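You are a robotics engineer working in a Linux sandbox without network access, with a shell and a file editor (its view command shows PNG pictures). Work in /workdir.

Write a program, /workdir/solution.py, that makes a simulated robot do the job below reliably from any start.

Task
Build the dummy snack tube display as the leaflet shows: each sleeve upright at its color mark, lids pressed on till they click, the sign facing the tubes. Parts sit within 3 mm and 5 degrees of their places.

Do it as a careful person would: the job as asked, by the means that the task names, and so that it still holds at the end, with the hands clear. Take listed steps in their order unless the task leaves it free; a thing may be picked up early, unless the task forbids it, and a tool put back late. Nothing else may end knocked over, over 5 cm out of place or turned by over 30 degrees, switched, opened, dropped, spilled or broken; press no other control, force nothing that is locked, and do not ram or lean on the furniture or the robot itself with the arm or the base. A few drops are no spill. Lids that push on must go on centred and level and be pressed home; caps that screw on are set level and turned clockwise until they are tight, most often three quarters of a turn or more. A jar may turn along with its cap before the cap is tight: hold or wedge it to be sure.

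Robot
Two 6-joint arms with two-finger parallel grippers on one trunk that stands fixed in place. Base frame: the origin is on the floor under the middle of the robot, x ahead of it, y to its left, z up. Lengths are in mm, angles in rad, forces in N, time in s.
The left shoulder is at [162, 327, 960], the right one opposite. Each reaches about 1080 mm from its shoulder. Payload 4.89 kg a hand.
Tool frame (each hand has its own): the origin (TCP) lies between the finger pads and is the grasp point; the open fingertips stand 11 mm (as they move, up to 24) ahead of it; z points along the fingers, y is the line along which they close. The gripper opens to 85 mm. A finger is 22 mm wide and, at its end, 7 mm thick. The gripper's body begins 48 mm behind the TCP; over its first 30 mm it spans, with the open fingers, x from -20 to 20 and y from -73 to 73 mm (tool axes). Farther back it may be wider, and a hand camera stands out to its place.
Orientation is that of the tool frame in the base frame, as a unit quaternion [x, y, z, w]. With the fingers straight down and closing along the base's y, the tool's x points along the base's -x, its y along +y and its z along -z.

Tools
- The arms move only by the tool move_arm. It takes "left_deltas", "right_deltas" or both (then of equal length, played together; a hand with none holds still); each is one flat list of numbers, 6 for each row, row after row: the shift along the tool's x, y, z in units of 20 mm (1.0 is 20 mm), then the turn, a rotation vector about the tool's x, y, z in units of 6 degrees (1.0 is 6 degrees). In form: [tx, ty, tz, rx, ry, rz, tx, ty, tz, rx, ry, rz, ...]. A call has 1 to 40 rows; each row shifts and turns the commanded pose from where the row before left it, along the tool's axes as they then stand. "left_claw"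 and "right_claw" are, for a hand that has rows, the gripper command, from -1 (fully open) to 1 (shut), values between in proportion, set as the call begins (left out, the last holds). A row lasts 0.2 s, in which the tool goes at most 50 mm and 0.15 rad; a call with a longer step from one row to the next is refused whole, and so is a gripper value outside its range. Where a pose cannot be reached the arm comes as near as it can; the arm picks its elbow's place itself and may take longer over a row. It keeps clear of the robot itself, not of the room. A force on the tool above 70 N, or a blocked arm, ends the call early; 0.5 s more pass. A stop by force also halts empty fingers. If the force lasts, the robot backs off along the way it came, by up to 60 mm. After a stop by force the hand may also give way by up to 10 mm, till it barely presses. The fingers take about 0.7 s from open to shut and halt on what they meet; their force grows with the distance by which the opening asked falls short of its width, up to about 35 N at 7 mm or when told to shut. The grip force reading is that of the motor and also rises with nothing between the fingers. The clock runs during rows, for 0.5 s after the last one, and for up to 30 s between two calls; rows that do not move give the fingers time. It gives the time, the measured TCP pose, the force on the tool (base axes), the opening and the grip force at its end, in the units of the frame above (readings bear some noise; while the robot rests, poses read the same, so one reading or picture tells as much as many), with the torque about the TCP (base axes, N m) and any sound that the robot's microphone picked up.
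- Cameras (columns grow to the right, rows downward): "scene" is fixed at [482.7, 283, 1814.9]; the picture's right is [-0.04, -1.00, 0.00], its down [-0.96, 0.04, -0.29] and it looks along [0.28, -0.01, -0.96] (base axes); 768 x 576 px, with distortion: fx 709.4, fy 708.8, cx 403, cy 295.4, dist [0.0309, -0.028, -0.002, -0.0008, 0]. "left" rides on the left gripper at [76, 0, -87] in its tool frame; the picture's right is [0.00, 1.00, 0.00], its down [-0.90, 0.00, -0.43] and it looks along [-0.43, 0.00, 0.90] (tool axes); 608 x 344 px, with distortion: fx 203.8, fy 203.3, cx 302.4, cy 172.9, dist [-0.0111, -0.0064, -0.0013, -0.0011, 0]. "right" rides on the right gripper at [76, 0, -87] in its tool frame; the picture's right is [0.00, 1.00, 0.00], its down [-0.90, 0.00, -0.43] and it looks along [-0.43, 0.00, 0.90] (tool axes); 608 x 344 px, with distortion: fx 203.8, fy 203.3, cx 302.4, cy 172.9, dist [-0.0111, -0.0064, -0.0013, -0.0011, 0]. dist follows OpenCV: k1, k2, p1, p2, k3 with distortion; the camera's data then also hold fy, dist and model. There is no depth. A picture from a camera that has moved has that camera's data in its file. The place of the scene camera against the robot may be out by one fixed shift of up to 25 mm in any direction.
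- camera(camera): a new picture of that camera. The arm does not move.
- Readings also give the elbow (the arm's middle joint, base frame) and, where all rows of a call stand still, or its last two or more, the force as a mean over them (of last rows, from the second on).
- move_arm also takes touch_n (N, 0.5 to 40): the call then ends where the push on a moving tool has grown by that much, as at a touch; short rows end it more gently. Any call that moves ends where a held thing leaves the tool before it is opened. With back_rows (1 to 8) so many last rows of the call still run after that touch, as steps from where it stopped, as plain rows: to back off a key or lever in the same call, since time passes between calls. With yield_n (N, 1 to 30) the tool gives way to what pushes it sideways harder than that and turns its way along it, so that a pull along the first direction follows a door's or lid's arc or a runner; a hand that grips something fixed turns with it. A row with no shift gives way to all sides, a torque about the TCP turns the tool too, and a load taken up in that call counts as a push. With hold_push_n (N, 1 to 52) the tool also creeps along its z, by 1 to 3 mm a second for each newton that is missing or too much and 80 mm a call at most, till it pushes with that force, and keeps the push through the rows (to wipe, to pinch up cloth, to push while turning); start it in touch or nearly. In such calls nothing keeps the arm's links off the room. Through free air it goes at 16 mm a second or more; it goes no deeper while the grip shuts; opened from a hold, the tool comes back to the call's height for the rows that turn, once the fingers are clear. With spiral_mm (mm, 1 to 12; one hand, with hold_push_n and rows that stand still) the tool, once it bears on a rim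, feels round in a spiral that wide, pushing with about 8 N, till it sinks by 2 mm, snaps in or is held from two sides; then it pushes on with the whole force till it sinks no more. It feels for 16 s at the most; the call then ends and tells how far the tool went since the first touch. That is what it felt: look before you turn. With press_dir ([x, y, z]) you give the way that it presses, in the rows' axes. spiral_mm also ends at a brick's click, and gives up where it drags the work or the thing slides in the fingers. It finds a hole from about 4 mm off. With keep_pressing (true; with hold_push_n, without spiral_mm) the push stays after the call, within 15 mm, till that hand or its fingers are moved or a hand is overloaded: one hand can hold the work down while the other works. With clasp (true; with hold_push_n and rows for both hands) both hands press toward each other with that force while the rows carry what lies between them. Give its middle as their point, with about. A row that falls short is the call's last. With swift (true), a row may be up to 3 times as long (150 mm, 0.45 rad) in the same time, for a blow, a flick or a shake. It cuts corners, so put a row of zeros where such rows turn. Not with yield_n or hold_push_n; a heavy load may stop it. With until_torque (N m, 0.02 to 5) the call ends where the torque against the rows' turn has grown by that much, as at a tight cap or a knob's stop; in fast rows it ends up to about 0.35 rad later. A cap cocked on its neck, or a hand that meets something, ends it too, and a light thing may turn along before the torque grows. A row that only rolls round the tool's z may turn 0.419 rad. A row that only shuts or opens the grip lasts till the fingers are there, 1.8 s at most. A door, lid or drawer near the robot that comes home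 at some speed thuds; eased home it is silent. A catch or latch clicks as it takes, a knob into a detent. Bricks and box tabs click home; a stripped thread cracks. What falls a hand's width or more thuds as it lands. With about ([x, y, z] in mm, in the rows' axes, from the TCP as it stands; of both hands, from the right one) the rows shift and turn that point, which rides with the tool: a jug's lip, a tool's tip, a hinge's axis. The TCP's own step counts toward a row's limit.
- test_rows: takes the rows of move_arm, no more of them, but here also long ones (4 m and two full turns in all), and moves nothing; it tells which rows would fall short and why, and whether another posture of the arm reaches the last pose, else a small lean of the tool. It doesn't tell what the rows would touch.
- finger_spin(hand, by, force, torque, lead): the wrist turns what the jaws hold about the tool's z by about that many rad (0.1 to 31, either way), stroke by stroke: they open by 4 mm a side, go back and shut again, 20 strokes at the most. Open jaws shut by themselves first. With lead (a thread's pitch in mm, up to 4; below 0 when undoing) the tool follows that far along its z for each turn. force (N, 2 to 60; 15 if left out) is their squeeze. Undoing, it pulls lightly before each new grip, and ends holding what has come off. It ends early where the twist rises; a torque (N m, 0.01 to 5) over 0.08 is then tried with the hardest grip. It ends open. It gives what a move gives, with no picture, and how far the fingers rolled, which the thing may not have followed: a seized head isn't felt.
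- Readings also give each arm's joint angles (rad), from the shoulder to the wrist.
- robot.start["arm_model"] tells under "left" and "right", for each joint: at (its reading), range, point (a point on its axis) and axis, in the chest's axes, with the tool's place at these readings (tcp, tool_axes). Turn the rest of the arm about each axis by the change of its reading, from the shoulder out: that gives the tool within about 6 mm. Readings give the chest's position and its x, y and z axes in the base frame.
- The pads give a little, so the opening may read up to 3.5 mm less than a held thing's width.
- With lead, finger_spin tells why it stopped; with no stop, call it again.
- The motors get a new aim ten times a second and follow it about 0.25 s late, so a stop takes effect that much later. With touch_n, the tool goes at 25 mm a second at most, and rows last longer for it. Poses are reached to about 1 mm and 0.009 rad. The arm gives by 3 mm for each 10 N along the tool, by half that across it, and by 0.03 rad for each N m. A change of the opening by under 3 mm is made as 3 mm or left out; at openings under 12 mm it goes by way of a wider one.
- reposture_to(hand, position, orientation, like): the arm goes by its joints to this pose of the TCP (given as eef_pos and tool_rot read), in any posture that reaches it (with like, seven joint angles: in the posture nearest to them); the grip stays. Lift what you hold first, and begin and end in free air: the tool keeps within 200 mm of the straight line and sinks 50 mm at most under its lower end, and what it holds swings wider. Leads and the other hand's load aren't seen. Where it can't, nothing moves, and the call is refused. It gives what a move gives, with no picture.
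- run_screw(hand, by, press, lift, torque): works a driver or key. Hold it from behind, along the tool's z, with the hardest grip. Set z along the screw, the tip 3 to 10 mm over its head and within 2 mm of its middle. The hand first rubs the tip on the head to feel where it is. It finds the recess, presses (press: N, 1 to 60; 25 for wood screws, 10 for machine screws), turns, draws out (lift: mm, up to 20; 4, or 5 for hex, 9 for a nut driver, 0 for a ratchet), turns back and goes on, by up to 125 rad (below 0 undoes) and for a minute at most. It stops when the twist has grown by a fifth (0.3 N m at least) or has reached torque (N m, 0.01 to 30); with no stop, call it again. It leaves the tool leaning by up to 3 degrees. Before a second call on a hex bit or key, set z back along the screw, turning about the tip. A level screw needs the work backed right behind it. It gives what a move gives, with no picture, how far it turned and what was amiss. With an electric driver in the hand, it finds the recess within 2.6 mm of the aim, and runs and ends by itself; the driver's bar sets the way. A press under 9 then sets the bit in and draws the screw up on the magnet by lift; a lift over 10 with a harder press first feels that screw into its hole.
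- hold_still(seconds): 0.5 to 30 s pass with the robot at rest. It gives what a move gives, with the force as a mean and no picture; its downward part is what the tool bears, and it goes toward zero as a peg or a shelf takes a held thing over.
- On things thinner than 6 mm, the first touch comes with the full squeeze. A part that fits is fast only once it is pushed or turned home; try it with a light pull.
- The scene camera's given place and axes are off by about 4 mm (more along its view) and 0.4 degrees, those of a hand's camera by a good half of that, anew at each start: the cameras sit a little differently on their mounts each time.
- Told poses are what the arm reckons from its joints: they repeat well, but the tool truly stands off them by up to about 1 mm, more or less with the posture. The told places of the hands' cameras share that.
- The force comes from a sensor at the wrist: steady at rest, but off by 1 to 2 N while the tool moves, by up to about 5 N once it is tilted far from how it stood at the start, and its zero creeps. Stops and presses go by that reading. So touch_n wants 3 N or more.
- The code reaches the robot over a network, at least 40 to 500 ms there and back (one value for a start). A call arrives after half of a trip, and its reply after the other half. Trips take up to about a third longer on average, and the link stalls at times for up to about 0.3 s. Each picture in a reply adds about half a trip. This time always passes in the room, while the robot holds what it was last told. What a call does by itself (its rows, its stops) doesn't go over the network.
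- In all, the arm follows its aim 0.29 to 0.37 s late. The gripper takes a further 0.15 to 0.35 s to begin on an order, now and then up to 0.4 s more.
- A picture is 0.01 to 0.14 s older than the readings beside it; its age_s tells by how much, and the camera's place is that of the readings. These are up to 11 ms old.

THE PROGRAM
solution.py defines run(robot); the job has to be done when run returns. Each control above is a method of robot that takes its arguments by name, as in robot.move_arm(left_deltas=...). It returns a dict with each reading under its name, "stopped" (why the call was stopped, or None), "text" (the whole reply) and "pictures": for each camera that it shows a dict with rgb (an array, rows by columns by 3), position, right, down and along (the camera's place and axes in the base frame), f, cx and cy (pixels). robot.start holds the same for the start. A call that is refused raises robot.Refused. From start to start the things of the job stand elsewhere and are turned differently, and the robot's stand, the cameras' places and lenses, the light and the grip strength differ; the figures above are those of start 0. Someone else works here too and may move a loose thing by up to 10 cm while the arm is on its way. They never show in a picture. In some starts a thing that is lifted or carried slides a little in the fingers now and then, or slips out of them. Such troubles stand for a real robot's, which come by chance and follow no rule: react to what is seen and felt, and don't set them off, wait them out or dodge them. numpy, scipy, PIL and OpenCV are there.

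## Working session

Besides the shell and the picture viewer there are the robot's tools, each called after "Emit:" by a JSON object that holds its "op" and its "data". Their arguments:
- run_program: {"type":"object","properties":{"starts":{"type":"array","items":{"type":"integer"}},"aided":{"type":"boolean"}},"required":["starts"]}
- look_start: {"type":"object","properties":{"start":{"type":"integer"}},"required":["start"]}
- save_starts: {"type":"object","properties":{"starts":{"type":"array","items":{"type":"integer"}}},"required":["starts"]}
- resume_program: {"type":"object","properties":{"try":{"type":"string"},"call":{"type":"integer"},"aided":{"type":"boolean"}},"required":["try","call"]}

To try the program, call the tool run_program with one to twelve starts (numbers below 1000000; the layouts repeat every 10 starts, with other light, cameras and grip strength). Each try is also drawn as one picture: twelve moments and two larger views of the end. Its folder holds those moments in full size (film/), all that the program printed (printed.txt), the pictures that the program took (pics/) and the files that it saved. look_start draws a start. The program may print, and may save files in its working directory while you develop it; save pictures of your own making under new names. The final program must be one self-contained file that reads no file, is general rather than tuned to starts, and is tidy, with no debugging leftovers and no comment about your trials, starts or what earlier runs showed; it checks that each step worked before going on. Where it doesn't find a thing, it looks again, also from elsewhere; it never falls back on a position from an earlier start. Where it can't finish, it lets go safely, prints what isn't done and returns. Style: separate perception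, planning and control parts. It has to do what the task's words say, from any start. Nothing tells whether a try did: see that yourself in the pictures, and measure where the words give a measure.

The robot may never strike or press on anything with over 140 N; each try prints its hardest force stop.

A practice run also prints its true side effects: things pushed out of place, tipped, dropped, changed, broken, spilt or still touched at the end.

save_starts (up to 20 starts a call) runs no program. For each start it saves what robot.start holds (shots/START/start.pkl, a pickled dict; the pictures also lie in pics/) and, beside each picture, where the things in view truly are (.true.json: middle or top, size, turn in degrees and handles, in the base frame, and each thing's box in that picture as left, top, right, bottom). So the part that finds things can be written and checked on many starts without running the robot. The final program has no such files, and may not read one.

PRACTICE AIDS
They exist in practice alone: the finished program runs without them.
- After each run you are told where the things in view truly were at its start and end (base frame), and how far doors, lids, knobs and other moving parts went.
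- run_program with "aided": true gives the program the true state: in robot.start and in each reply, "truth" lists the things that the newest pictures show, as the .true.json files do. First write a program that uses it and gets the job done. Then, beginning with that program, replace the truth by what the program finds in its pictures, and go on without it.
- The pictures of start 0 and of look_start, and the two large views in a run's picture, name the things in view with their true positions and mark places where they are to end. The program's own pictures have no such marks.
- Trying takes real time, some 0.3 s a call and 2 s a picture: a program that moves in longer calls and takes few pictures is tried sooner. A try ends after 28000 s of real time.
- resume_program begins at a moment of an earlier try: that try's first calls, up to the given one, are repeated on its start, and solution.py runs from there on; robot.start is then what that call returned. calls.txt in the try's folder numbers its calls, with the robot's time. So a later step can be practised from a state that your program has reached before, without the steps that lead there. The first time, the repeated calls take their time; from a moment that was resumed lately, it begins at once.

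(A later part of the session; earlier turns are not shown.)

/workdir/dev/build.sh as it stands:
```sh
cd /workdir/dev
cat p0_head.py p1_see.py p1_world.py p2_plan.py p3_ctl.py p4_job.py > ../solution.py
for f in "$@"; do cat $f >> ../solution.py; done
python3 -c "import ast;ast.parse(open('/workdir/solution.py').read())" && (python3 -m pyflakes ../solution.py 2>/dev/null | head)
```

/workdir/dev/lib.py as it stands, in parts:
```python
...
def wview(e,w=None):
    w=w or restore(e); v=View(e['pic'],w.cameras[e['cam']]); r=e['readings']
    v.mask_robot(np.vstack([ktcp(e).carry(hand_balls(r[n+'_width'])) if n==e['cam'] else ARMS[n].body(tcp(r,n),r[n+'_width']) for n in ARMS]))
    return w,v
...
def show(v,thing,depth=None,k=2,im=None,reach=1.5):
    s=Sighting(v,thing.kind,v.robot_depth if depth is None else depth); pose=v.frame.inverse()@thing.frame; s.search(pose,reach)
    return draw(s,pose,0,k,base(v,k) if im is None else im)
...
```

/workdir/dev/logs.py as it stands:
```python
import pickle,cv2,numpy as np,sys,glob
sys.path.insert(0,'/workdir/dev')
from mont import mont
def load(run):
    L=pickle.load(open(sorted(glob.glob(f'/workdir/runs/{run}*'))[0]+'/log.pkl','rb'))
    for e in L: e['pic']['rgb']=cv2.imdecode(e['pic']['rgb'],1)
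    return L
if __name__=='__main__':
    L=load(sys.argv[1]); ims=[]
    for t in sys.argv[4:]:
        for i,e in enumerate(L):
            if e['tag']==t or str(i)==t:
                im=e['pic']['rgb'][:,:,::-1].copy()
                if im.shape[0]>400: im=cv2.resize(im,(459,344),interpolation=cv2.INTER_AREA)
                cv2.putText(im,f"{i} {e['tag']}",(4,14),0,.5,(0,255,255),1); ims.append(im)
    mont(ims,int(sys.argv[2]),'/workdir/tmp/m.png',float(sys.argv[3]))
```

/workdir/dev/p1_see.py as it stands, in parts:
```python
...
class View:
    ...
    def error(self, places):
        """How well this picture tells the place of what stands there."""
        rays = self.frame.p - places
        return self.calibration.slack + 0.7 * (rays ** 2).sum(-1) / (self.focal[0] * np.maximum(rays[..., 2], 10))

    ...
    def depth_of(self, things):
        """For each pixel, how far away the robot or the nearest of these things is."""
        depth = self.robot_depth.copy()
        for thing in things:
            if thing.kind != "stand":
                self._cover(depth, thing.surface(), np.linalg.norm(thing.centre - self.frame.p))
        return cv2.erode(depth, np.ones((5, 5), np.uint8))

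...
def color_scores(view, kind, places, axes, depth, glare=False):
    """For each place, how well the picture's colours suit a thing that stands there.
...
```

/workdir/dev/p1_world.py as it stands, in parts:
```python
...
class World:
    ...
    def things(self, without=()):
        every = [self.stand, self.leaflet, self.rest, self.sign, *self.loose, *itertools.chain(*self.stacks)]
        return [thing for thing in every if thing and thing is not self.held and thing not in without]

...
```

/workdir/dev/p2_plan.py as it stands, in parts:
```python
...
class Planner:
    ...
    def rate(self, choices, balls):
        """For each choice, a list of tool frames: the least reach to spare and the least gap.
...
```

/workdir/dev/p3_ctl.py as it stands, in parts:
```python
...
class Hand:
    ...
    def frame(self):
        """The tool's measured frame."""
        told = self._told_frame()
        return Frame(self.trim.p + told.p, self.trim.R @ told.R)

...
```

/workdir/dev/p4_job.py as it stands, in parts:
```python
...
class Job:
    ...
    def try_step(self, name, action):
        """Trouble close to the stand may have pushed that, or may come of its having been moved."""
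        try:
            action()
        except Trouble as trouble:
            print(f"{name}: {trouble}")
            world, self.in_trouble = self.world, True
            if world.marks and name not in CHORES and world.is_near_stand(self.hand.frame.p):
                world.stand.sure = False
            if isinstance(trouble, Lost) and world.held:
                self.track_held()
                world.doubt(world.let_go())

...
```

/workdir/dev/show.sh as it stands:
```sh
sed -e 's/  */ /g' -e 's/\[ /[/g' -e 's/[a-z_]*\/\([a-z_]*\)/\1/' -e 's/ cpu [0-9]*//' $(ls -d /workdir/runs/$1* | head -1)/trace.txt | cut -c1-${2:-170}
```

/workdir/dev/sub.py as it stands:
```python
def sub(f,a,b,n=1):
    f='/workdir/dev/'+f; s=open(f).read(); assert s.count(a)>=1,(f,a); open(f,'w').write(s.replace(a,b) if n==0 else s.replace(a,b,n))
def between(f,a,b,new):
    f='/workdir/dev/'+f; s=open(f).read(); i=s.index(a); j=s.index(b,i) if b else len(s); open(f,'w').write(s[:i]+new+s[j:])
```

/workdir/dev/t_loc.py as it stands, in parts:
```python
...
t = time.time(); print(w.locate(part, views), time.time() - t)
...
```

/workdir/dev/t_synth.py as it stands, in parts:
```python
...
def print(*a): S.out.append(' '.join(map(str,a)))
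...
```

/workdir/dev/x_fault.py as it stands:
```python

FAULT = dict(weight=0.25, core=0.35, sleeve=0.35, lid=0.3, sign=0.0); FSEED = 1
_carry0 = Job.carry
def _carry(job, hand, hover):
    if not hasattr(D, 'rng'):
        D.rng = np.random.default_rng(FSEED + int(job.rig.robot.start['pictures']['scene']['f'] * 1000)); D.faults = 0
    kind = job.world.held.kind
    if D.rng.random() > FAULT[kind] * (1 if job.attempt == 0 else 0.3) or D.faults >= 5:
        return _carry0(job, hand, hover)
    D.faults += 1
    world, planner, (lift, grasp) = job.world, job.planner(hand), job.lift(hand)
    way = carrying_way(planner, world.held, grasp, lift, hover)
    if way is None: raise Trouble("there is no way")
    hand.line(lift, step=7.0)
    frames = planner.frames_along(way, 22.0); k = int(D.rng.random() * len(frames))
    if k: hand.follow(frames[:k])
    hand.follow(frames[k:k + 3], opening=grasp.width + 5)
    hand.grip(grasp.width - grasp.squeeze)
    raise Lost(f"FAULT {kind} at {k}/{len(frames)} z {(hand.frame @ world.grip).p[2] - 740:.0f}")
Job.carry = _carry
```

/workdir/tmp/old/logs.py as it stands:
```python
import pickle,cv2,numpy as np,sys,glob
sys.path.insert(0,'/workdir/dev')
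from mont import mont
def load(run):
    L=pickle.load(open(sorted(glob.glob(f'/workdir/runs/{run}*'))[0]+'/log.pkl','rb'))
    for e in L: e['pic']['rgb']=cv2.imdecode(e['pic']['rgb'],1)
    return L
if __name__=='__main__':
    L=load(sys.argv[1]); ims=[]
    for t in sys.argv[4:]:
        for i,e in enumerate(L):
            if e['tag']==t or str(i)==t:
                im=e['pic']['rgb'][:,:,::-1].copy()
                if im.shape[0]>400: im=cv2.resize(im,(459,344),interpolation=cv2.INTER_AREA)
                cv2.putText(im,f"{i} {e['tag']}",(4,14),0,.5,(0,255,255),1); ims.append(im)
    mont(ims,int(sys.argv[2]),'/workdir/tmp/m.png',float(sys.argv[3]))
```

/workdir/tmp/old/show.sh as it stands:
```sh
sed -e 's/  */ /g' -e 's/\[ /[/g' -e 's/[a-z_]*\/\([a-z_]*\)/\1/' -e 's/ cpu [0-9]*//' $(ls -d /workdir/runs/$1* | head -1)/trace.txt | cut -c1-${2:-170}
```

```bash
cd /workdir/dev; python3 - <<'E'
from sub import *
sub('p4_job.py','''        """Trouble close to the stand may have pushed that, or may come of its having been moved."""
        try:
            action()
        except Trouble as trouble:
''','''        """A fit or a plan that breaks down is trouble, too. After trouble near the stand, that may have moved."""
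        try:
            action()
        except (Trouble, ValueError) as trouble:
''')
E
sh build.sh dbg.py x_fault.py; python3 lint.py
```

```text
long way 39
3040 lines; over 120: 24 max 368
```

Emit:
{"op": "run_program", "data": {"starts": [270,271,272,273,274,275,276,277,278,279], "aided": true}}

```text
start 270: the program ran to its end; ended at 3143 s after 871 calls; force stops 0; side effects: tubes blue on the floor; picture: runs/058_start270/film.png
truly, at the start (base frame, mm): display stand middle [809.0, 293.0, 751.0], turned -88.0 degrees; ballast weight middle [704.0, 99.0, 754.0], turned -179.0 degrees; wooden core middle [752.0, 489.0, 781.0], turned -59.0 degrees; green sleeve middle [754.0, 579.0, 783.0], turned 65.0 degrees; ballast weight middle [944.0, 350.0, 754.0], turned -56.0 degrees; wooden core middle [664.0, 391.0, 781.0], turned 46.0 degrees; pink sleeve middle [843.0, 582.0, 783.0], turned 11.0 degrees; ballast weight middle [680.0, 253.0, 754.0], turned 141.0 degrees; wooden core middle [870.0, 480.0, 781.0], turned 95.0 degrees; blue sleeve middle [668.0, 620.0, 783.0], turned -111.0 degrees; display sign middle [830.0, -108.0, 835.0], turned -162.0 degrees; tube lid middle [673.0, -7.0, 747.0], turned 149.0 degrees; tube lid middle [857.0, 92.0, 747.0], turned 74.0 degrees; tube lid middle [975.0, 64.0, 747.0], turned 166.0 degrees
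truly, at the end (base frame, mm): display stand middle [809.0, 293.0, 751.0], turned -88.0 degrees; ballast weight middle [799.0, 206.0, 772.0], turned -178.0 degrees; wooden core middle [799.0, 206.0, 808.0], turned -59.0 degrees; green sleeve middle [792.0, 380.0, 810.0], turned 71.0 degrees; ballast weight middle [792.0, 380.0, 772.0], turned -56.0 degrees; wooden core middle [792.0, 380.0, 808.0], turned 46.0 degrees; pink sleeve middle [794.0, 292.0, 810.0], turned -49.0 degrees; ballast weight middle [795.0, 292.0, 772.0], turned 142.0 degrees; wooden core middle [795.0, 292.0, 808.0], turned 95.0 degrees; blue sleeve middle [824.0, 277.0, 26.0], turned 90.0 degrees; display sign middle [830.0, -108.0, 835.0], turned -162.0 degrees; tube lid middle [673.0, -7.0, 747.0], turned 149.0 degrees; tube lid middle [857.0, 92.0, 747.0], turned 74.0 degrees; tube lid middle [975.0, 64.0, 747.0], turned 166.0 degrees
adding a sleeve: FAULT sleeve at 16/19 z 142
setting a sleeve upright: FAULT sleeve at 14/18 z 54
setting a sleeve upright: the sleeve is not where it was
adding a sleeve: FAULT sleeve at 28/34 z 171
setting a sleeve upright: the sleeve is not where it was
setting a sleeve upright: the sleeve is not where it was
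setting a sleeve upright: the sleeve is not where it was
setting a sleeve upright: the sleeve is not where it was
setting a sleeve upright: the sleeve is not where it was
setting a sleeve upright: the sleeve is not where it was
setting a sleeve upright: the sleeve is not where it was
Not done: sleeve 3, lid 1, lid 2, lid 3, the press on lid 1, the press on lid 2, the press on lid 3, the sign.
t=3143 cpu=1128 pics=376

start 271: the program ran to its end; ended at 1484 s after 555 calls; force stops 0; side effects: none; picture: runs/058_start271/film.png
truly, at the start (base frame, mm): display stand middle [766.0, 323.0, 751.0], turned 139.0 degrees; ballast weight middle [652.0, 117.0, 754.0], turned -93.0 degrees; wooden core middle [744.0, 671.0, 781.0], turned 74.0 degrees; green sleeve middle [775.0, 570.0, 783.0], turned 13.0 degrees; ballast weight middle [967.0, 257.0, 754.0], turned 4.0 degrees; wooden core middle [856.0, 672.0, 781.0], turned 107.0 degrees; pink sleeve middle [954.0, 567.0, 783.0], turned 56.0 degrees; ballast weight middle [981.0, 132.0, 754.0], turned 146.0 degrees; wooden core middle [981.0, 396.0, 781.0], turned 44.0 degrees; blue sleeve middle [690.0, 515.0, 783.0], turned 151.0 degrees; display sign middle [877.0, -129.0, 835.0], turned -172.0 degrees; tube lid middle [745.0, -54.0, 747.0], turned 19.0 degrees; tube lid middle [800.0, 105.0, 747.0], turned -21.0 degrees; tube lid middle [882.0, 6.0, 747.0], turned -92.0 degrees; sign rest middle [876.0, -126.0, 750.0], turned -82.0 degrees
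truly, at the end (base frame, mm): display stand middle [766.0, 323.0, 751.0], turned 139.0 degrees; ballast weight middle [841.0, 278.0, 772.0], turned -93.0 degrees; green sleeve middle [840.0, 277.0, 810.0], turned 12.0 degrees; ballast weight middle [775.0, 335.0, 772.0], turned 80.0 degrees; pink sleeve middle [775.0, 334.0, 810.0], turned 128.0 degrees; ballast weight middle [710.0, 391.0, 772.0], turned 146.0 degrees; blue sleeve middle [710.0, 391.0, 810.0], turned -149.0 degrees; display sign middle [737.0, 289.0, 836.0], turned 139.0 degrees; tube lid middle [710.0, 391.0, 848.0], turned 19.0 degrees; tube lid middle [775.0, 334.0, 848.0], turned -21.0 degrees; tube lid middle [840.0, 277.0, 848.0], turned -92.0 degrees
adding a weight: FAULT weight at 3/13 z 45
setting a weight upright: FAULT weight at 12/16 z 40
adding a sleeve: FAULT sleeve at 13/21 z 140
setting a sleeve upright: FAULT sleeve at 28/44 z 52
examining a part: there is no free way
examining a part: a move was refused: row 1 steps farther than a row can; nothing moved
setting a sleeve upright: FAULT sleeve at 4/21 z 112
The display is built.
t=1484 cpu=358 pics=207

start 272: the program ran to its end; ended at 1639 s after 612 calls; force stops 0; side effects: none; picture: runs/058_start272/film.png
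truly, at the start (base frame, mm): display stand middle [820.0, 306.0, 751.0], turned -90.0 degrees; ballast weight middle [956.0, 229.0, 754.0], turned 6.0 degrees; wooden core middle [711.0, 684.0, 781.0], turned 75.0 degrees; green sleeve middle [788.0, 551.0, 783.0], turned -105.0 degrees; ballast weight middle [670.0, 169.0, 754.0], turned -35.0 degrees; wooden core middle [972.0, 438.0, 781.0], turned -61.0 degrees; pink sleeve middle [967.0, 556.0, 783.0], turned -126.0 degrees; ballast weight middle [924.0, 116.0, 754.0], turned 13.0 degrees; wooden core middle [710.0, 444.0, 781.0], turned 36.0 degrees; blue sleeve middle [678.0, 566.0, 783.0], turned 159.0 degrees; display sign middle [772.0, -129.0, 835.0], turned -150.0 degrees; tube lid middle [667.0, -6.0, 747.0], turned 3.0 degrees; tube lid middle [771.0, 86.0, 747.0], turned -99.0 degrees; tube lid middle [933.0, -35.0, 747.0], turned 97.0 degrees; sign rest middle [771.0, -127.0, 750.0], turned -60.0 degrees
truly, at the end (base frame, mm): display stand middle [820.0, 306.0, 751.0], turned -90.0 degrees; ballast weight middle [806.0, 306.0, 772.0], turned 6.0 degrees; green sleeve middle [807.0, 391.0, 810.0], turned -135.0 degrees; ballast weight middle [805.0, 219.0, 772.0], turned -35.0 degrees; pink sleeve middle [805.0, 306.0, 810.0], turned 78.0 degrees; ballast weight middle [807.0, 392.0, 772.0], turned 18.0 degrees; blue sleeve middle [805.0, 218.0, 810.0], turned 159.0 degrees; display sign middle [865.0, 306.0, 836.0], turned -90.0 degrees; tube lid middle [805.0, 218.0, 848.0], turned 46.0 degrees; tube lid middle [805.0, 306.0, 848.0], turned -103.0 degrees; tube lid middle [807.0, 391.0, 848.0], turned 67.0 degrees
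adding a weight: FAULT weight at 3/10 z 43
adding a weight: the weight is no longer there
adding a core: FAULT core at 1/12 z 58
adding a core: FAULT core at 7/12 z 108
setting a core upright: stopped in row 17 (left hand): the held thing left the tool; the commanded pose is now the measured one
adding a sleeve: FAULT sleeve at 20/22 z 142
adding a sleeve: stopped in row 18 (left hand): the held thing left the tool; the commanded pose is now the measured one
adding a lid: FAULT lid at 17/24 z 136
adding a lid: stopped in row 12 (left hand): the held thing left the tool; the commanded pose is now the measured one
The display is built.
t=1639 cpu=437 pics=241

start 273: the program ran to its end; ended at 1525 s after 570 calls; force stops 0; side effects: none; picture: runs/058_start273/film.png
truly, at the start (base frame, mm): display stand middle [851.0, 446.0, 751.0], turned -91.0 degrees; ballast weight middle [656.0, 307.0, 754.0], turned 160.0 degrees; wooden core middle [972.0, 466.0, 781.0], turned 116.0 degrees; green sleeve middle [710.0, 441.0, 783.0], turned 141.0 degrees; ballast weight middle [756.0, 173.0, 754.0], turned -173.0 degrees; wooden core middle [973.0, 265.0, 781.0], turned -42.0 degrees; pink sleeve middle [856.0, 688.0, 783.0], turned -175.0 degrees; ballast weight middle [909.0, 168.0, 754.0], turned 94.0 degrees; wooden core middle [986.0, 665.0, 781.0], turned -162.0 degrees; blue sleeve middle [690.0, 585.0, 783.0], turned -99.0 degrees; display sign middle [796.0, -123.0, 835.0], turned -146.0 degrees; tube lid middle [700.0, 14.0, 747.0], turned -34.0 degrees; tube lid middle [823.0, 87.0, 747.0], turned -166.0 degrees; tube lid middle [998.0, 71.0, 747.0], turned 53.0 degrees; sign rest middle [795.0, -120.0, 750.0], turned -56.0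 degrees
truly, at the end (base frame, mm): display stand middle [851.0, 446.0, 751.0], turned -91.0 degrees; ballast weight middle [837.0, 446.0, 772.0], turned 160.0 degrees; green sleeve middle [837.0, 533.0, 810.0], turned 149.0 degrees; ballast weight middle [838.0, 533.0, 772.0], turned -168.0 degrees; pink sleeve middle [837.0, 446.0, 810.0], turned 74.0 degrees; ballast weight middle [835.0, 360.0, 772.0], turned 94.0 degrees; blue sleeve middle [835.0, 359.0, 810.0], turned -99.0 degrees; display sign middle [895.0, 446.0, 836.0], turned -91.0 degrees; tube lid middle [837.0, 533.0, 848.0], turned -34.0 degrees; tube lid middle [837.0, 446.0, 848.0], turned -165.0 degrees; tube lid middle [835.0, 359.0, 848.0], turned -16.0 degrees
adding a weight: FAULT weight at 2/24 z 30
adding a core: FAULT core at 13/20 z 87
adding a core: FAULT core at 6/16 z 82
setting a core upright: stopped in row 18 (left hand): the held thing left the tool; the commanded pose is now the measured one
adding a sleeve: FAULT sleeve at 20/25 z 175
setting a sleeve upright: the sleeve is not where it was
setting a sleeve upright: the sleeve is not where it was
setting a sleeve upright: FAULT sleeve at 1/18 z 42
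The display is built.
t=1524 cpu=375 pics=228

start 274: the program ran to its end; ended at 1223 s after 506 calls; force stops 0; side effects: none; picture: runs/058_start274/film.png
truly, at the start (base frame, mm): display stand middle [848.0, 307.0, 751.0], turned -68.0 degrees; ballast weight middle [649.0, 112.0, 754.0], turned -71.0 degrees; wooden core middle [666.0, 577.0, 781.0], turned 133.0 degrees; green sleeve middle [863.0, 606.0, 783.0], turned 169.0 degrees; ballast weight middle [671.0, 280.0, 754.0], turned 72.0 degrees; wooden core middle [687.0, 427.0, 781.0], turned -167.0 degrees; pink sleeve middle [969.0, 566.0, 783.0], turned 15.0 degrees; ballast weight middle [992.0, 1.0, 754.0], turned -50.0 degrees; wooden core middle [884.0, 501.0, 781.0], turned 166.0 degrees; blue sleeve middle [694.0, 665.0, 783.0], turned -46.0 degrees; display sign middle [916.0, -116.0, 835.0], turned -150.0 degrees; tube lid middle [768.0, 102.0, 747.0], turned -73.0 degrees; tube lid middle [707.0, -15.0, 747.0], turned 174.0 degrees; tube lid middle [892.0, 9.0, 747.0], turned 164.0 degrees
truly, at the end (base frame, mm): display stand middle [848.0, 307.0, 751.0], turned -68.0 degrees; ballast weight middle [867.0, 221.0, 772.0], turned -70.0 degrees; green sleeve middle [803.0, 383.0, 810.0], turned 169.0 degrees; ballast weight middle [835.0, 301.0, 772.0], turned 77.0 degrees; pink sleeve middle [834.0, 302.0, 810.0], turned 123.0 degrees; ballast weight middle [802.0, 382.0, 772.0], turned -50.0 degrees; blue sleeve middle [867.0, 221.0, 810.0], turned -46.0 degrees; display sign middle [889.0, 323.0, 836.0], turned -68.0 degrees; tube lid middle [834.0, 302.0, 848.0], turned 14.0 degrees; tube lid middle [803.0, 383.0, 848.0], turned 168.0 degrees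; tube lid middle [867.0, 221.0, 848.0], turned 163.0 degrees
adding a weight: the weight is no longer there
adding a core: FAULT core at 1/10 z 72
adding a sleeve: FAULT sleeve at 16/22 z 154
adding a lid: FAULT lid at 7/17 z 97
adding a lid: FAULT lid at 8/27 z 19
The display is built.
t=1223 cpu=226 pics=193

start 275: the program ran to its end; ended at 1027 s after 428 calls; force stops 0; side effects: none; picture: runs/058_start275/film.png
truly, at the start (base frame, mm): display stand middle [824.0, 327.0, 751.0], turned 148.0 degrees; ballast weight middle [671.0, 128.0, 754.0], turned -96.0 degrees; wooden core middle [762.0, 520.0, 781.0], turned 113.0 degrees; green sleeve middle [760.0, 611.0, 783.0], turned 25.0 degrees; ballast weight middle [800.0, 138.0, 754.0], turned -56.0 degrees; wooden core middle [990.0, 556.0, 781.0], turned -38.0 degrees; pink sleeve middle [869.0, 545.0, 783.0], turned -87.0 degrees; ballast weight middle [968.0, 114.0, 754.0], turned -166.0 degrees; wooden core middle [829.0, 688.0, 781.0], turned 178.0 degrees; blue sleeve middle [687.0, 717.0, 783.0], turned -11.0 degrees; display sign middle [825.0, -119.0, 835.0], turned -164.0 degrees; tube lid middle [700.0, -27.0, 747.0], turned -20.0 degrees; tube lid middle [864.0, 47.0, 747.0], turned 97.0 degrees; tube lid middle [973.0, -12.0, 747.0], turned 40.0 degrees
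truly, at the end (base frame, mm): display stand middle [824.0, 328.0, 751.0], turned 148.0 degrees; ballast weight middle [756.0, 385.0, 772.0], turned -98.0 degrees; green sleeve middle [906.0, 294.0, 810.0], turned 26.0 degrees; ballast weight middle [831.0, 339.0, 772.0], turned -42.0 degrees; pink sleeve middle [832.0, 339.0, 810.0], turned -87.0 degrees; ballast weight middle [906.0, 294.0, 772.0], turned -166.0 degrees; blue sleeve middle [756.0, 385.0, 810.0], turned -10.0 degrees; display sign middle [801.0, 289.0, 836.0], turned 148.0 degrees; tube lid middle [756.0, 385.0, 848.0], turned -20.0 degrees; tube lid middle [832.0, 339.0, 848.0], turned 97.0 degrees; tube lid middle [906.0, 294.0, 848.0], turned 40.0 degrees
adding a weight: FAULT weight at 6/12 z 42
setting a weight upright: FAULT weight at 10/12 z 12
adding a core: FAULT core at 14/16 z 78
adding a core: FAULT core at 21/33 z 34
adding a sleeve: FAULT sleeve at 15/27 z 72
The display is built.
t=1027 cpu=203 pics=162

start 276: the program ran to its end; ended at 1126 s after 492 calls; force stops 0; side effects: none; picture: runs/058_start276/film.png
truly, at the start (base frame, mm): display stand middle [811.0, 315.0, 751.0], turned -96.0 degrees; ballast weight middle [741.0, 103.0, 754.0], turned 85.0 degrees; wooden core middle [688.0, 439.0, 781.0], turned 8.0 degrees; green sleeve middle [883.0, 671.0, 783.0], turned 86.0 degrees; ballast weight middle [668.0, 287.0, 754.0], turned -87.0 degrees; wooden core middle [787.0, 562.0, 781.0], turned -103.0 degrees; pink sleeve middle [869.0, 553.0, 783.0], turned 1.0 degrees; ballast weight middle [951.0, 268.0, 754.0], turned -89.0 degrees; wooden core middle [970.0, 517.0, 781.0], turned -147.0 degrees; blue sleeve middle [687.0, 550.0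, 783.0], turned -56.0 degrees; display sign middle [775.0, -130.0, 835.0], turned 157.0 degrees; tube lid middle [678.0, -18.0, 747.0], turned 162.0 degrees; tube lid middle [805.0, 21.0, 747.0], turned -95.0 degrees; tube lid middle [913.0, 104.0, 747.0], turned -164.0 degrees; sign rest middle [776.0, -128.0, 750.0], turned -113.0 degrees
truly, at the end (base frame, mm): display stand middle [811.0, 315.0, 751.0], turned -96.0 degrees; ballast weight middle [806.0, 404.0, 772.0], turned 84.0 degrees; green sleeve middle [807.0, 403.0, 810.0], turned 101.0 degrees; ballast weight middle [797.0, 317.0, 772.0], turned -87.0 degrees; pink sleeve middle [797.0, 317.0, 810.0], turned 12.0 degrees; ballast weight middle [788.0, 230.0, 772.0], turned -89.0 degrees; blue sleeve middle [789.0, 230.0, 810.0], turned -56.0 degrees; display sign middle [856.0, 311.0, 836.0], turned -96.0 degrees; tube lid middle [807.0, 403.0, 848.0], turned 171.0 degrees; tube lid middle [789.0, 230.0, 848.0], turned -95.0 degrees; tube lid middle [797.0, 317.0, 848.0], turned 90.0 degrees
adding a core: FAULT core at 1/18 z 21
setting a core upright: FAULT core at 19/20 z 12
adding a sleeve: FAULT sleeve at 5/20 z 20
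adding a lid: FAULT lid at 21/23 z 124
The display is built.
t=1126 cpu=211 pics=187

start 277: the program ran to its end; ended at 1293 s after 507 calls; force stops 0; side effects: none; picture: runs/058_start277/film.png
truly, at the start (base frame, mm): display stand middle [849.0, -453.0, 751.0], turned -98.0 degrees; ballast weight middle [751.0, -673.0, 754.0], turned 38.0 degrees; wooden core middle [608.0, -425.0, 781.0], turned 50.0 degrees; green sleeve middle [1053.0, -161.0, 783.0], turned 81.0 degrees; ballast weight middle [709.0, -306.0, 754.0], turned -92.0 degrees; wooden core middle [789.0, -208.0, 781.0], turned 12.0 degrees; pink sleeve middle [938.0, -234.0, 783.0], turned -98.0 degrees; ballast weight middle [475.0, -781.0, 754.0], turned -132.0 degrees; wooden core middle [1079.0, -256.0, 781.0], turned 105.0 degrees; blue sleeve middle [890.0, -134.0, 783.0], turned -68.0 degrees; display sign middle [510.0, -690.0, 835.0], turned 137.0 degrees; tube lid middle [542.0, -522.0, 747.0], turned -70.0 degrees; tube lid middle [632.0, -603.0, 747.0], turned 138.0 degrees; tube lid middle [786.0, -767.0, 747.0], turned 162.0 degrees; sign rest middle [512.0, -687.0, 750.0], turned -133.0 degrees
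truly, at the end (base frame, mm): display stand middle [849.0, -453.0, 751.0], turned -98.0 degrees; ballast weight middle [823.0, -537.0, 772.0], turned 38.0 degrees; green sleeve middle [848.0, -365.0, 810.0], turned 140.0 degrees; ballast weight middle [835.0, -452.0, 772.0], turned -56.0 degrees; pink sleeve middle [835.0, -451.0, 810.0], turned 39.0 degrees; ballast weight middle [848.0, -365.0, 772.0], turned -132.0 degrees; blue sleeve middle [823.0, -537.0, 810.0], turned -3.0 degrees; display sign middle [893.0, -461.0, 836.0], turned -98.0 degrees; tube lid middle [823.0, -537.0, 848.0], turned -70.0 degrees; tube lid middle [835.0, -451.0, 848.0], turned 139.0 degrees; tube lid middle [848.0, -365.0, 848.0], turned 162.0 degrees; sign rest middle [512.0, -687.0, 750.0], turned -133.0 degrees; mold panel middle [316.0, -911.0, 773.0], turned -45.0 degrees
adding a weight: FAULT weight at 2/12 z 38
adding a weight: the weight is no longer there
adding a weight: FAULT weight at 11/13 z 35
setting a weight upright: stopped in row 9 (right hand): the held thing left the tool; the commanded pose is now the measured one
adding a core: FAULT core at 4/19 z 30
adding a sleeve: FAULT sleeve at 12/17 z 147
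adding a sleeve: FAULT sleeve at 22/44 z 25
The display is built.
t=1293 cpu=296 pics=190

start 278: the program ran to its end; ended at 1416 s after 543 calls; force stops 0; side effects: none; picture: runs/058_start278/film.png
truly, at the start (base frame, mm): display stand middle [752.0, -418.0, 751.0], turned -133.0 degrees; ballast weight middle [657.0, -275.0, 754.0], turned -65.0 degrees; wooden core middle [823.0, -139.0, 781.0], turned 82.0 degrees; green sleeve middle [900.0, -195.0, 783.0], turned -89.0 degrees; ballast weight middle [617.0, -358.0, 754.0], turned -62.0 degrees; wooden core middle [867.0, -456.0, 781.0], turned 143.0 degrees; pink sleeve middle [926.0, -300.0, 783.0], turned 150.0 degrees; ballast weight middle [684.0, -633.0, 754.0], turned -21.0 degrees; wooden core middle [995.0, -360.0, 781.0], turned -9.0 degrees; blue sleeve middle [1014.0, -103.0, 783.0], turned -94.0 degrees; display sign middle [447.0, -695.0, 835.0], turned 126.0 degrees; tube lid middle [468.0, -528.0, 747.0], turned 131.0 degrees; tube lid middle [530.0, -457.0, 747.0], turned 41.0 degrees; tube lid middle [592.0, -703.0, 747.0], turned -92.0 degrees; sign rest middle [449.0, -693.0, 750.0], turned -144.0 degrees
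truly, at the end (base frame, mm): display stand middle [752.0, -418.0, 751.0], turned -133.0 degrees; ballast weight middle [801.0, -344.0, 772.0], turned -65.0 degrees; green sleeve middle [802.0, -345.0, 810.0], turned -88.0 degrees; ballast weight middle [742.0, -408.0, 772.0], turned -63.0 degrees; pink sleeve middle [742.0, -409.0, 810.0], turned 140.0 degrees; ballast weight middle [683.0, -472.0, 772.0], turned 6.0 degrees; blue sleeve middle [682.0, -472.0, 810.0], turned -99.0 degrees; display sign middle [784.0, -449.0, 836.0], turned -133.0 degrees; tube lid middle [682.0, -472.0, 848.0], turned 131.0 degrees; tube lid middle [742.0, -409.0, 848.0], turned 51.0 degrees; tube lid middle [802.0, -345.0, 848.0], turned -91.0 degrees; sign rest middle [449.0, -693.0, 750.0], turned -144.0 degrees; mold panel middle [281.0, -876.0, 773.0], turned -45.0 degrees; mold panel middle [255.0, -902.0, 773.0], turned -45.0 degrees
adding a weight: FAULT weight at 8/11 z 41
setting a weight upright: the weight is not where it was
setting a weight upright: the weight is not where it was
adding a core: FAULT core at 9/14 z 108
setting a core upright: the core is not where it was
setting a core upright: the core is no longer there
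setting a core upright: the core is no longer there
adding a core: FAULT core at 9/24 z 21
adding a sleeve: FAULT sleeve at 17/35 z 29
adding a lid: FAULT lid at 1/19 z 21
The display is built.
t=1416 cpu=338 pics=210

start 279: the program ran to its end; ended at 1821 s after 588 calls; force stops 0; side effects: none; picture: runs/058_start279/film.png
truly, at the start (base frame, mm): display stand middle [845.0, 323.0, 751.0], turned 18.0 degrees; ballast weight middle [762.0, 106.0, 754.0], turned 88.0 degrees; wooden core middle [651.0, 690.0, 781.0], turned 162.0 degrees; green sleeve middle [764.0, 606.0, 783.0], turned 9.0 degrees; ballast weight middle [939.0, 98.0, 754.0], turned -85.0 degrees; wooden core middle [893.0, 515.0, 781.0], turned -138.0 degrees; pink sleeve middle [915.0, 658.0, 783.0], turned -120.0 degrees; ballast weight middle [946.0, -83.0, 754.0], turned 174.0 degrees; wooden core middle [658.0, 463.0, 781.0], turned 4.0 degrees; blue sleeve middle [661.0, 543.0, 783.0], turned 143.0 degrees; display sign middle [768.0, -104.0, 835.0], turned -169.0 degrees; tube lid middle [649.0, -1.0, 747.0], turned -68.0 degrees; tube lid middle [778.0, 1.0, 747.0], turned 179.0 degrees; tube lid middle [923.0, -2.0, 747.0], turned 171.0 degrees; sign rest middle [767.0, -101.0, 750.0], turned -79.0 degrees
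truly, at the end (base frame, mm): display stand middle [845.0, 323.0, 751.0], turned 18.0 degrees; ballast weight middle [850.0, 310.0, 772.0], turned 88.0 degrees; green sleeve middle [767.0, 283.0, 810.0], turned 9.0 degrees; ballast weight middle [933.0, 337.0, 772.0], turned -86.0 degrees; pink sleeve middle [850.0, 310.0, 810.0], turned -120.0 degrees; ballast weight middle [767.0, 283.0, 772.0], turned 175.0 degrees; blue sleeve middle [933.0, 337.0, 810.0], turned 129.0 degrees; display sign middle [831.0, 366.0, 836.0], turned 18.0 degrees; tube lid middle [933.0, 337.0, 848.0], turned -68.0 degrees; tube lid middle [850.0, 310.0, 848.0], turned 179.0 degrees; tube lid middle [767.0, 283.0, 848.0], turned -176.0 degrees
adding a core: the core is not where it was
adding a sleeve: FAULT sleeve at 17/20 z 141
adding a sleeve: FAULT sleeve at 6/23 z 33
adding a sleeve: FAULT sleeve at 7/19 z 110
setting a sleeve upright: FAULT sleeve at 6/19 z 42
adding a lid: FAULT lid at 1/22 z 21
The display is built.
t=1821 cpu=493 pics=238
```

```bash
cd /workdir/dev; sh show.sh 058_start271 170 | grep -B7 -A6 -m1 "there is no free way"; sh show.sh 058_start270 150 | grep -E "^!!|locate |^==|measure sleeve" | sed -n '/FAULT sleeve at 28/,$p' | head -40
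```

```text
 . 585.8 take l n3 open=59 p[836.3 534.8 849.8] e[-0.5 -0.4 0.7] r[-4 5 0] F[0. 1. -0.6] w59.2/0.0 
 . 587.6 take l n3 open=50 p[836.3 534.7 849.7] e[-0.5 -0.5 0.6] r[-4 5 0] F[0.2 1.1 -0.6] w50.0/0.1 
!! setting a sleeve upright: FAULT sleeve at 2844 z 52
--- step 21 call 239: getting clear
 . 589.3 get_clear l n3 open=64 p[836.3 534.8 849.7] e[-0.5 -0.4 0.6] r[-4 5 0] F[-0.1 1.2 -0.5] w64.0/0.1 
 . 590.5 get_clear l n6 p[844.2 542.5 868.9] e[-15.1 -13. -32. ] r[-3 -6 -2] F[0.1 1. -0.5] w64.0/0.1 ['left hand out of reach, approached as far as the arm can: row 2 (r
--- step 22 call 241: examining a part
!! examining a part: there is no free way
--- step 23 call 241: getting clear
 . 622.3 get_clear l n3 open=78 p[843.9 542.3 868.6] e[-15.4 -13.2 -32.3] r[-3 -4 -2] F[0.3 0.5 -0.5] w78.0/0.1 
 . 623.2 get_clear l n6 p[843.5 543.4 871.2] e[-38.4 -32.3 -81.5] r[-3 -6 -2] F[0.3 0.8 -0.6] w78.0/0.0 ['left hand out of reach, approached as far as the arm can: row 1 
--- step 24 call 243: examining a part
 . 623.2 look_at l n11 p[843.5 543.4 871.2] e[49.3 6.6 -50.3] r[-414 844 554] F[0.3 0.8 -0.6] w78.0/0.0 a move was refused: row 1 steps farther than a row can; nothing mo
!! examining a part: a move was refused: row 1 steps farther than a row can; nothing moved
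!! adding a sleeve: FAULT sleeve at 2834 z 171
 locate False n3 sleeve [823.7 -119.2 767.5] tilt 90 err[29.7 -411.2 -42.5] tilt 0 (8s)
 locate False n3 sleeve [829.8 -402.4 767.5] tilt 90 err[35.8 -694.4 -42.5] tilt 0 (8s)
 locate True n3 sleeve blue [845.9 -403.1 781.2] tilt 92 err[51.9 -695.1 -28.8] tilt 0 (13s)
== right sleeve blue [845.9 -403.1 781.2] lean [-89.3 -63.5] to [783.9 -4.5 827.2] [-80.5 28. ] cost 36
!! setting a sleeve upright: the sleeve is not where it was
 locate False n3 sleeve blue [845.9 -403.1 781.2] tilt 92 err[51.9 -695.1 -28.8] tilt 0 (18s)
 locate False n3 sleeve [856.8 -453. 767.5] tilt 90 err[62.8 -745. -42.5] tilt 0 (12s)
 locate False n3 sleeve blue [802.4 -450.1 767.5] tilt 90 err[8.4 -742.1 -42.5] tilt 0 (17s)
 locate False n3 sleeve [806.6 -402.6 767.5] tilt 90 err[12.6 -694.6 -42.5] tilt 0 (14s)
 locate False n3 sleeve [533.7 -4.7 767.5] tilt 90 err[-260.3 -296.7 -42.5] tilt 0 (7s)
 locate False n3 sleeve [739.4 -417.8 767.5] tilt 90 err[-54.6 -709.8 -42.5] tilt 0 (9s)
 locate False n3 sleeve [191.2 123.8 767.5] tilt 90 err[-602.8 -168.2 -42.5] tilt 0 (5s)
 measure sleeve [774.5 -323.8 783.5] False e4.8 err[-19.5 -615.8 -26.5] tilt 0
 locate False n3 sleeve [774.5 -323.8 783.5] tilt 0 err[-19.5 -615.8 -26.5] tilt 0 (11s)
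 locate False n3 sleeve [858.6 -109. 767.5] tilt 90 err[64.6 -401. -42.5] tilt 0 (6s)
 locate False n3 sleeve [201.2 171. 767.5] tilt 90 err[-592.8 -121. -42.5] tilt 0 (9s)
 measure sleeve [886.7 -421.1 767.5] False e4.2 err[92.7 -713.1 -42.5] tilt 0
 locate True n3 sleeve blue [796.8 -395.7 790.8] tilt 24 err[2.8 -687.7 -19.2] tilt 0 (17s)
== right sleeve blue [796.8 -395.7 790.8] lean [-91. -24.] to [784.3 -7. 827.9] [-130.5 0. ] cost 3
 measure sleeve [796.8 -395.7 790.8] False e1.0 err[2.8 -687.7 -19.2] tilt 0
!! setting a sleeve upright: the sleeve is not where it was
 locate True n3 sleeve blue [782.9 -411.8 792.3] tilt 33 err[-11.1 -703.8 -17.7] tilt 0 (15s)
== right sleeve blue [782.9 -411.8 792.3] lean [100.5 32.5] to [784.3 -7. 827.9] [169.5 0. ] cost 13
 measure sleeve [782.9 -411.8 792.3] False e1.0 err[-11.1 -703.8 -17.7] tilt 0
!! setting a sleeve upright: the sleeve is not where it was
 locate False n3 sleeve blue [782.9 -411.8 792.3] tilt 33 err[-11.1 -703.8 -17.7] tilt 0 (12s)
 locate False n3 sleeve [829.1 -380.5 767.5] tilt 90 err[35.1 -672.5 -42.5] tilt 0 (17s)
 locate True n3 sleeve blue [804.6 -425.1 767.5] tilt 90 err[10.6 -717.1 -42.5] tilt 0 (15s)
== right sleeve blue [804.6 -425.1 767.5] lean [-133.7 -55. ] to [781.4 -5.9 826.9] [-20.5 35. ] cost 47
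 measure sleeve [804.6 -425.1 767.5] False e1.0 err[10.6 -717.1 -42.5] tilt 0
!! setting a sleeve upright: the sleeve is not where it was
 locate True n3 sleeve blue [757.8 -406.7 786.5] tilt 25 err[-36.2 -698.7 -23.5] tilt 0 (13s)
== right sleeve blue [757.8 -406.7 786.5] lean [-112.9 -23.5] to [784.3 -7. 827.9] [-120.5 0. ] cost 23
 measure sleeve [757.8 -406.7 786.5] False e1.0 err[-36.2 -698.7 -23.5] tilt 0
!! setting a sleeve upright: the sleeve is not where it was
 locate False n3 sleeve blue [757.8 -406.7 786.5] tilt 25 err[-36.2 -698.7 -23.5] tilt 0 (11s)
 locate True n3 sleeve blue [808. -460.4 777.8] tilt 90 err[14. -752.4 -32.2] tilt 0 (13s)
== right sleeve blue [808. -460.4 777.8] lean [179.8 -54.7] to [781.4 -5.9 826.9] [-20.5 35. ] cost 58
 measure sleeve [808. -460.4 777.8] False e1.0 err[14. -752.4 -32.2] tilt 0
```

```bash
cd /workdir/dev; for s in 273 278; do echo == $s; sh show.sh 058_start$s 130 | grep -E "^!!|locate |measure (sleeve|weight|core).*False" | grep -B2 -A1 "upright: the" | grep -v "^--"; done
```

```text
== 273
 locate False n3 sleeve [159.5 508.9 767.7] tilt 90 err[-530.5 -76.1 -15.3] tilt 0 (8s)
 locate True n3 sleeve pink [826.7 442.8 806.7] tilt 0 err[-9.3 -3.2 -3.3] tilt 0 (7s)
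!! setting a sleeve upright: the sleeve is not where it was
 locate True n3 sleeve pink [836.7 446.9 817.8] tilt 179 err[0.7 0.9 7.8] tilt 0 (14s)
!! setting a sleeve upright: the sleeve is not where it was
 locate True n3 sleeve pink [836.7 446.9 817.8] tilt 179 err[0.7 0.9 7.8] tilt 0 (15s)
== 278
!! adding a weight: FAULT weight at 811 z 41
 locate True n3 weight [688.8 -480.2 777.4] tilt 11 err[-0.2 -1.2 0.4] tilt 10 (17s)
!! setting a weight upright: the weight is not where it was
 locate True n3 weight [688.9 -480.1 777.3] tilt 10 err[-0.1 -1.1 0.3] tilt 10 (15s)
!! setting a weight upright: the weight is not where it was
 locate True n3 weight [689. -480.5 777.1] tilt 10 err[0. -1.5 0.1] tilt 10 (24s)
 locate True n3 core [859.8 -488.1 782.4] tilt 180 err[0.8 -1.1 1.4] tilt 180 (8s)
 locate True n3 core [627.6 -319. 765.1] tilt 90 err[0.6 -1. 1.1] tilt 90 (10s)
!! setting a core upright: the core is not where it was
 locate True n3 core [627.9 -318.9 765.1] tilt 90 err[0.9 -0.9 1.1] tilt 90 (10s)
 measure core [627.9 -318.9 765.1] False e1.0 err[0.9 -0.9 1.1] tilt 90
!! setting a core upright: the core is no longer there
 locate True n3 core [627.9 -319. 765.1] tilt 90 err[0.9 -1. 1.1] tilt 90 (9s)
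 measure core [627.9 -319. 765.1] False e1.0 err[0.9 -1. 1.1] tilt 90
!! setting a core upright: the core is no longer there
 locate True n3 core [627.9 -318.8 765.1] tilt 90 err[0.9 -0.8 1.1] tilt 90 (12s)
```

```bash
cd /workdir/dev; cat t_loc.py | head -30; grep -n -B8 "locate True n3 sleeve pink \[836.7" ../runs/058_start273/trace.txt | grep "#" | head -3; python3 - <<'E'
from lib import *
L=load('058_start273')
print([(t['name'],t['centre'],t['tilt']) for t in L[-1]['truth'] if 'sleeve' in t['name']])
E
grep -n -B3 "measure core.*False" ../runs/058_start278/trace.txt | grep "#"
```

```text
exec(open('/workdir/dev/lib.py').read())
import time
run, idx = sys.argv[1], [int(a) for a in sys.argv[2:]]
L = load(run); w = restore(L[idx[-1]]); views = [wview(L[i], w)[1] for i in idx]
part = [p for p in w.loose if not p.sure][0]
T = [t for t in L[idx[0]]['truth'] if t['name'].endswith(part.kind)]; print([(t['centre'], t['tilt']) for t in T])
c0 = World._credit; G = []
def c(s, g, v, d):
    o = c0(s, g, v, d); G.append((o, g)); print(f"{o:.2f}", g.centre, g.frame.R[:, 2], np.round([rate(a, g.kind, g.frame, b)[0] for a, b in zip(v, d)], 2), g.votes); return o
World._credit = c
t = time.time(); print(w.locate(part, views), time.time() - t)
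g = max(G, key=lambda p: p[0])[1]
cv2.imwrite('tmp/m.png', np.vstack([show(v, g, k=2)[:450] for v in views[:2]]))
528- # 137 left examine/look_at cpu 249
530- # 138 left examine/look_at cpu 249
532- # 139 left examine/look_at cpu 249
[('green sleeve', [837.0, 533.0, 810.0], 0), ('pink sleeve', [837.0, 446.0, 810.0], 0), ('blue sleeve', [835.0, 359.0, 810.0], 0)]
355- # 88 right relocate/take cpu 195
379- # 93 right relocate/take cpu 206
```

```bash
cd /workdir/dev; mkdir -p tmp; python3 t_loc.py 058_start273 137 138 139 | cut -c1-140; python3 - <<'E'
from lib import *
L=load('058_start278'); ims=[]
for i in (88,93):
    w,v=wview(L[i]); p=[p for p in w.loose if p.kind=='core' and not p.upright][0]
    d=v.depth_of(w.things([p])); print(rate(v,'core',p.frame,d), color_scores(v,'core',p.frame.p[None],p.frame.R,d,glare=True), v.error(p.frame.p))
    ims.append(show(v,p,d,k=1))
cv2.imwrite('/workdir/tmp/m.png',np.hstack(ims))
E
```

```text
[([837.0, 533.0, 810.0], 0), ([836.0, 446.0, 810.0], 0), ([690.0, 585.0, 783.0], 0)]
0.00 [836.5  444.78 791.82] [-0.01  0.04  1.  ] [0.36 0.25 0.24] [0. 0. 0.]
0.00 [835.11 445.51 790.95] [-0.02 -0.03 -1.  ] [0.24 0.18 0.37] [0. 0. 0.]
0.30 [853.79 449.71 804.24] [-0.97 -0.18 -0.15] [ 0.33 -0.    0.27] [  0. 117.   0.]
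-0.01 [854.18 449.58 803.93] [0.97 0.17 0.14] [0.29 0.   0.07] [ 0. 91.  0.]
0.54 [826.68 446.57 810.6 ] [0.12 0.   0.99] [0.41 0.34 0.41] [  7. 132.   0.]
0.05 [829.74 446.85 807.98] [-0.07  0.01 -1.  ] [0.26 0.13 0.16] [ 4. 90.  0.]
0.27 [796.01 444.85 772.37] [0.98 0.01 0.21] [0.23 0.06 0.04] [ 0. 94.  0.]
-0.12 [796.25 445.2  772.02] [-0.98 -0.04 -0.2 ] [ 0.07  0.   -0.  ] [ 0. 71.  0.]
0.75 [836.67 446.87 817.81] [ 0.02 -0.   -1.  ] [0.63 0.45 0.73] [  0. 169.   0.]
-0.08 [836.26 446.75 819.58] [-0.01 -0.01  1.  ] [ 0.04 -0.    0.11] [  0. 168.   0.]
True 11.225518465042114
(np.float64(0.1390045244216332), np.float64(1.0)) [0.08] 5.144584679205607
(np.float64(0.2299496776232944), np.float64(1.0)) [0.17] 2.907423704087131
```

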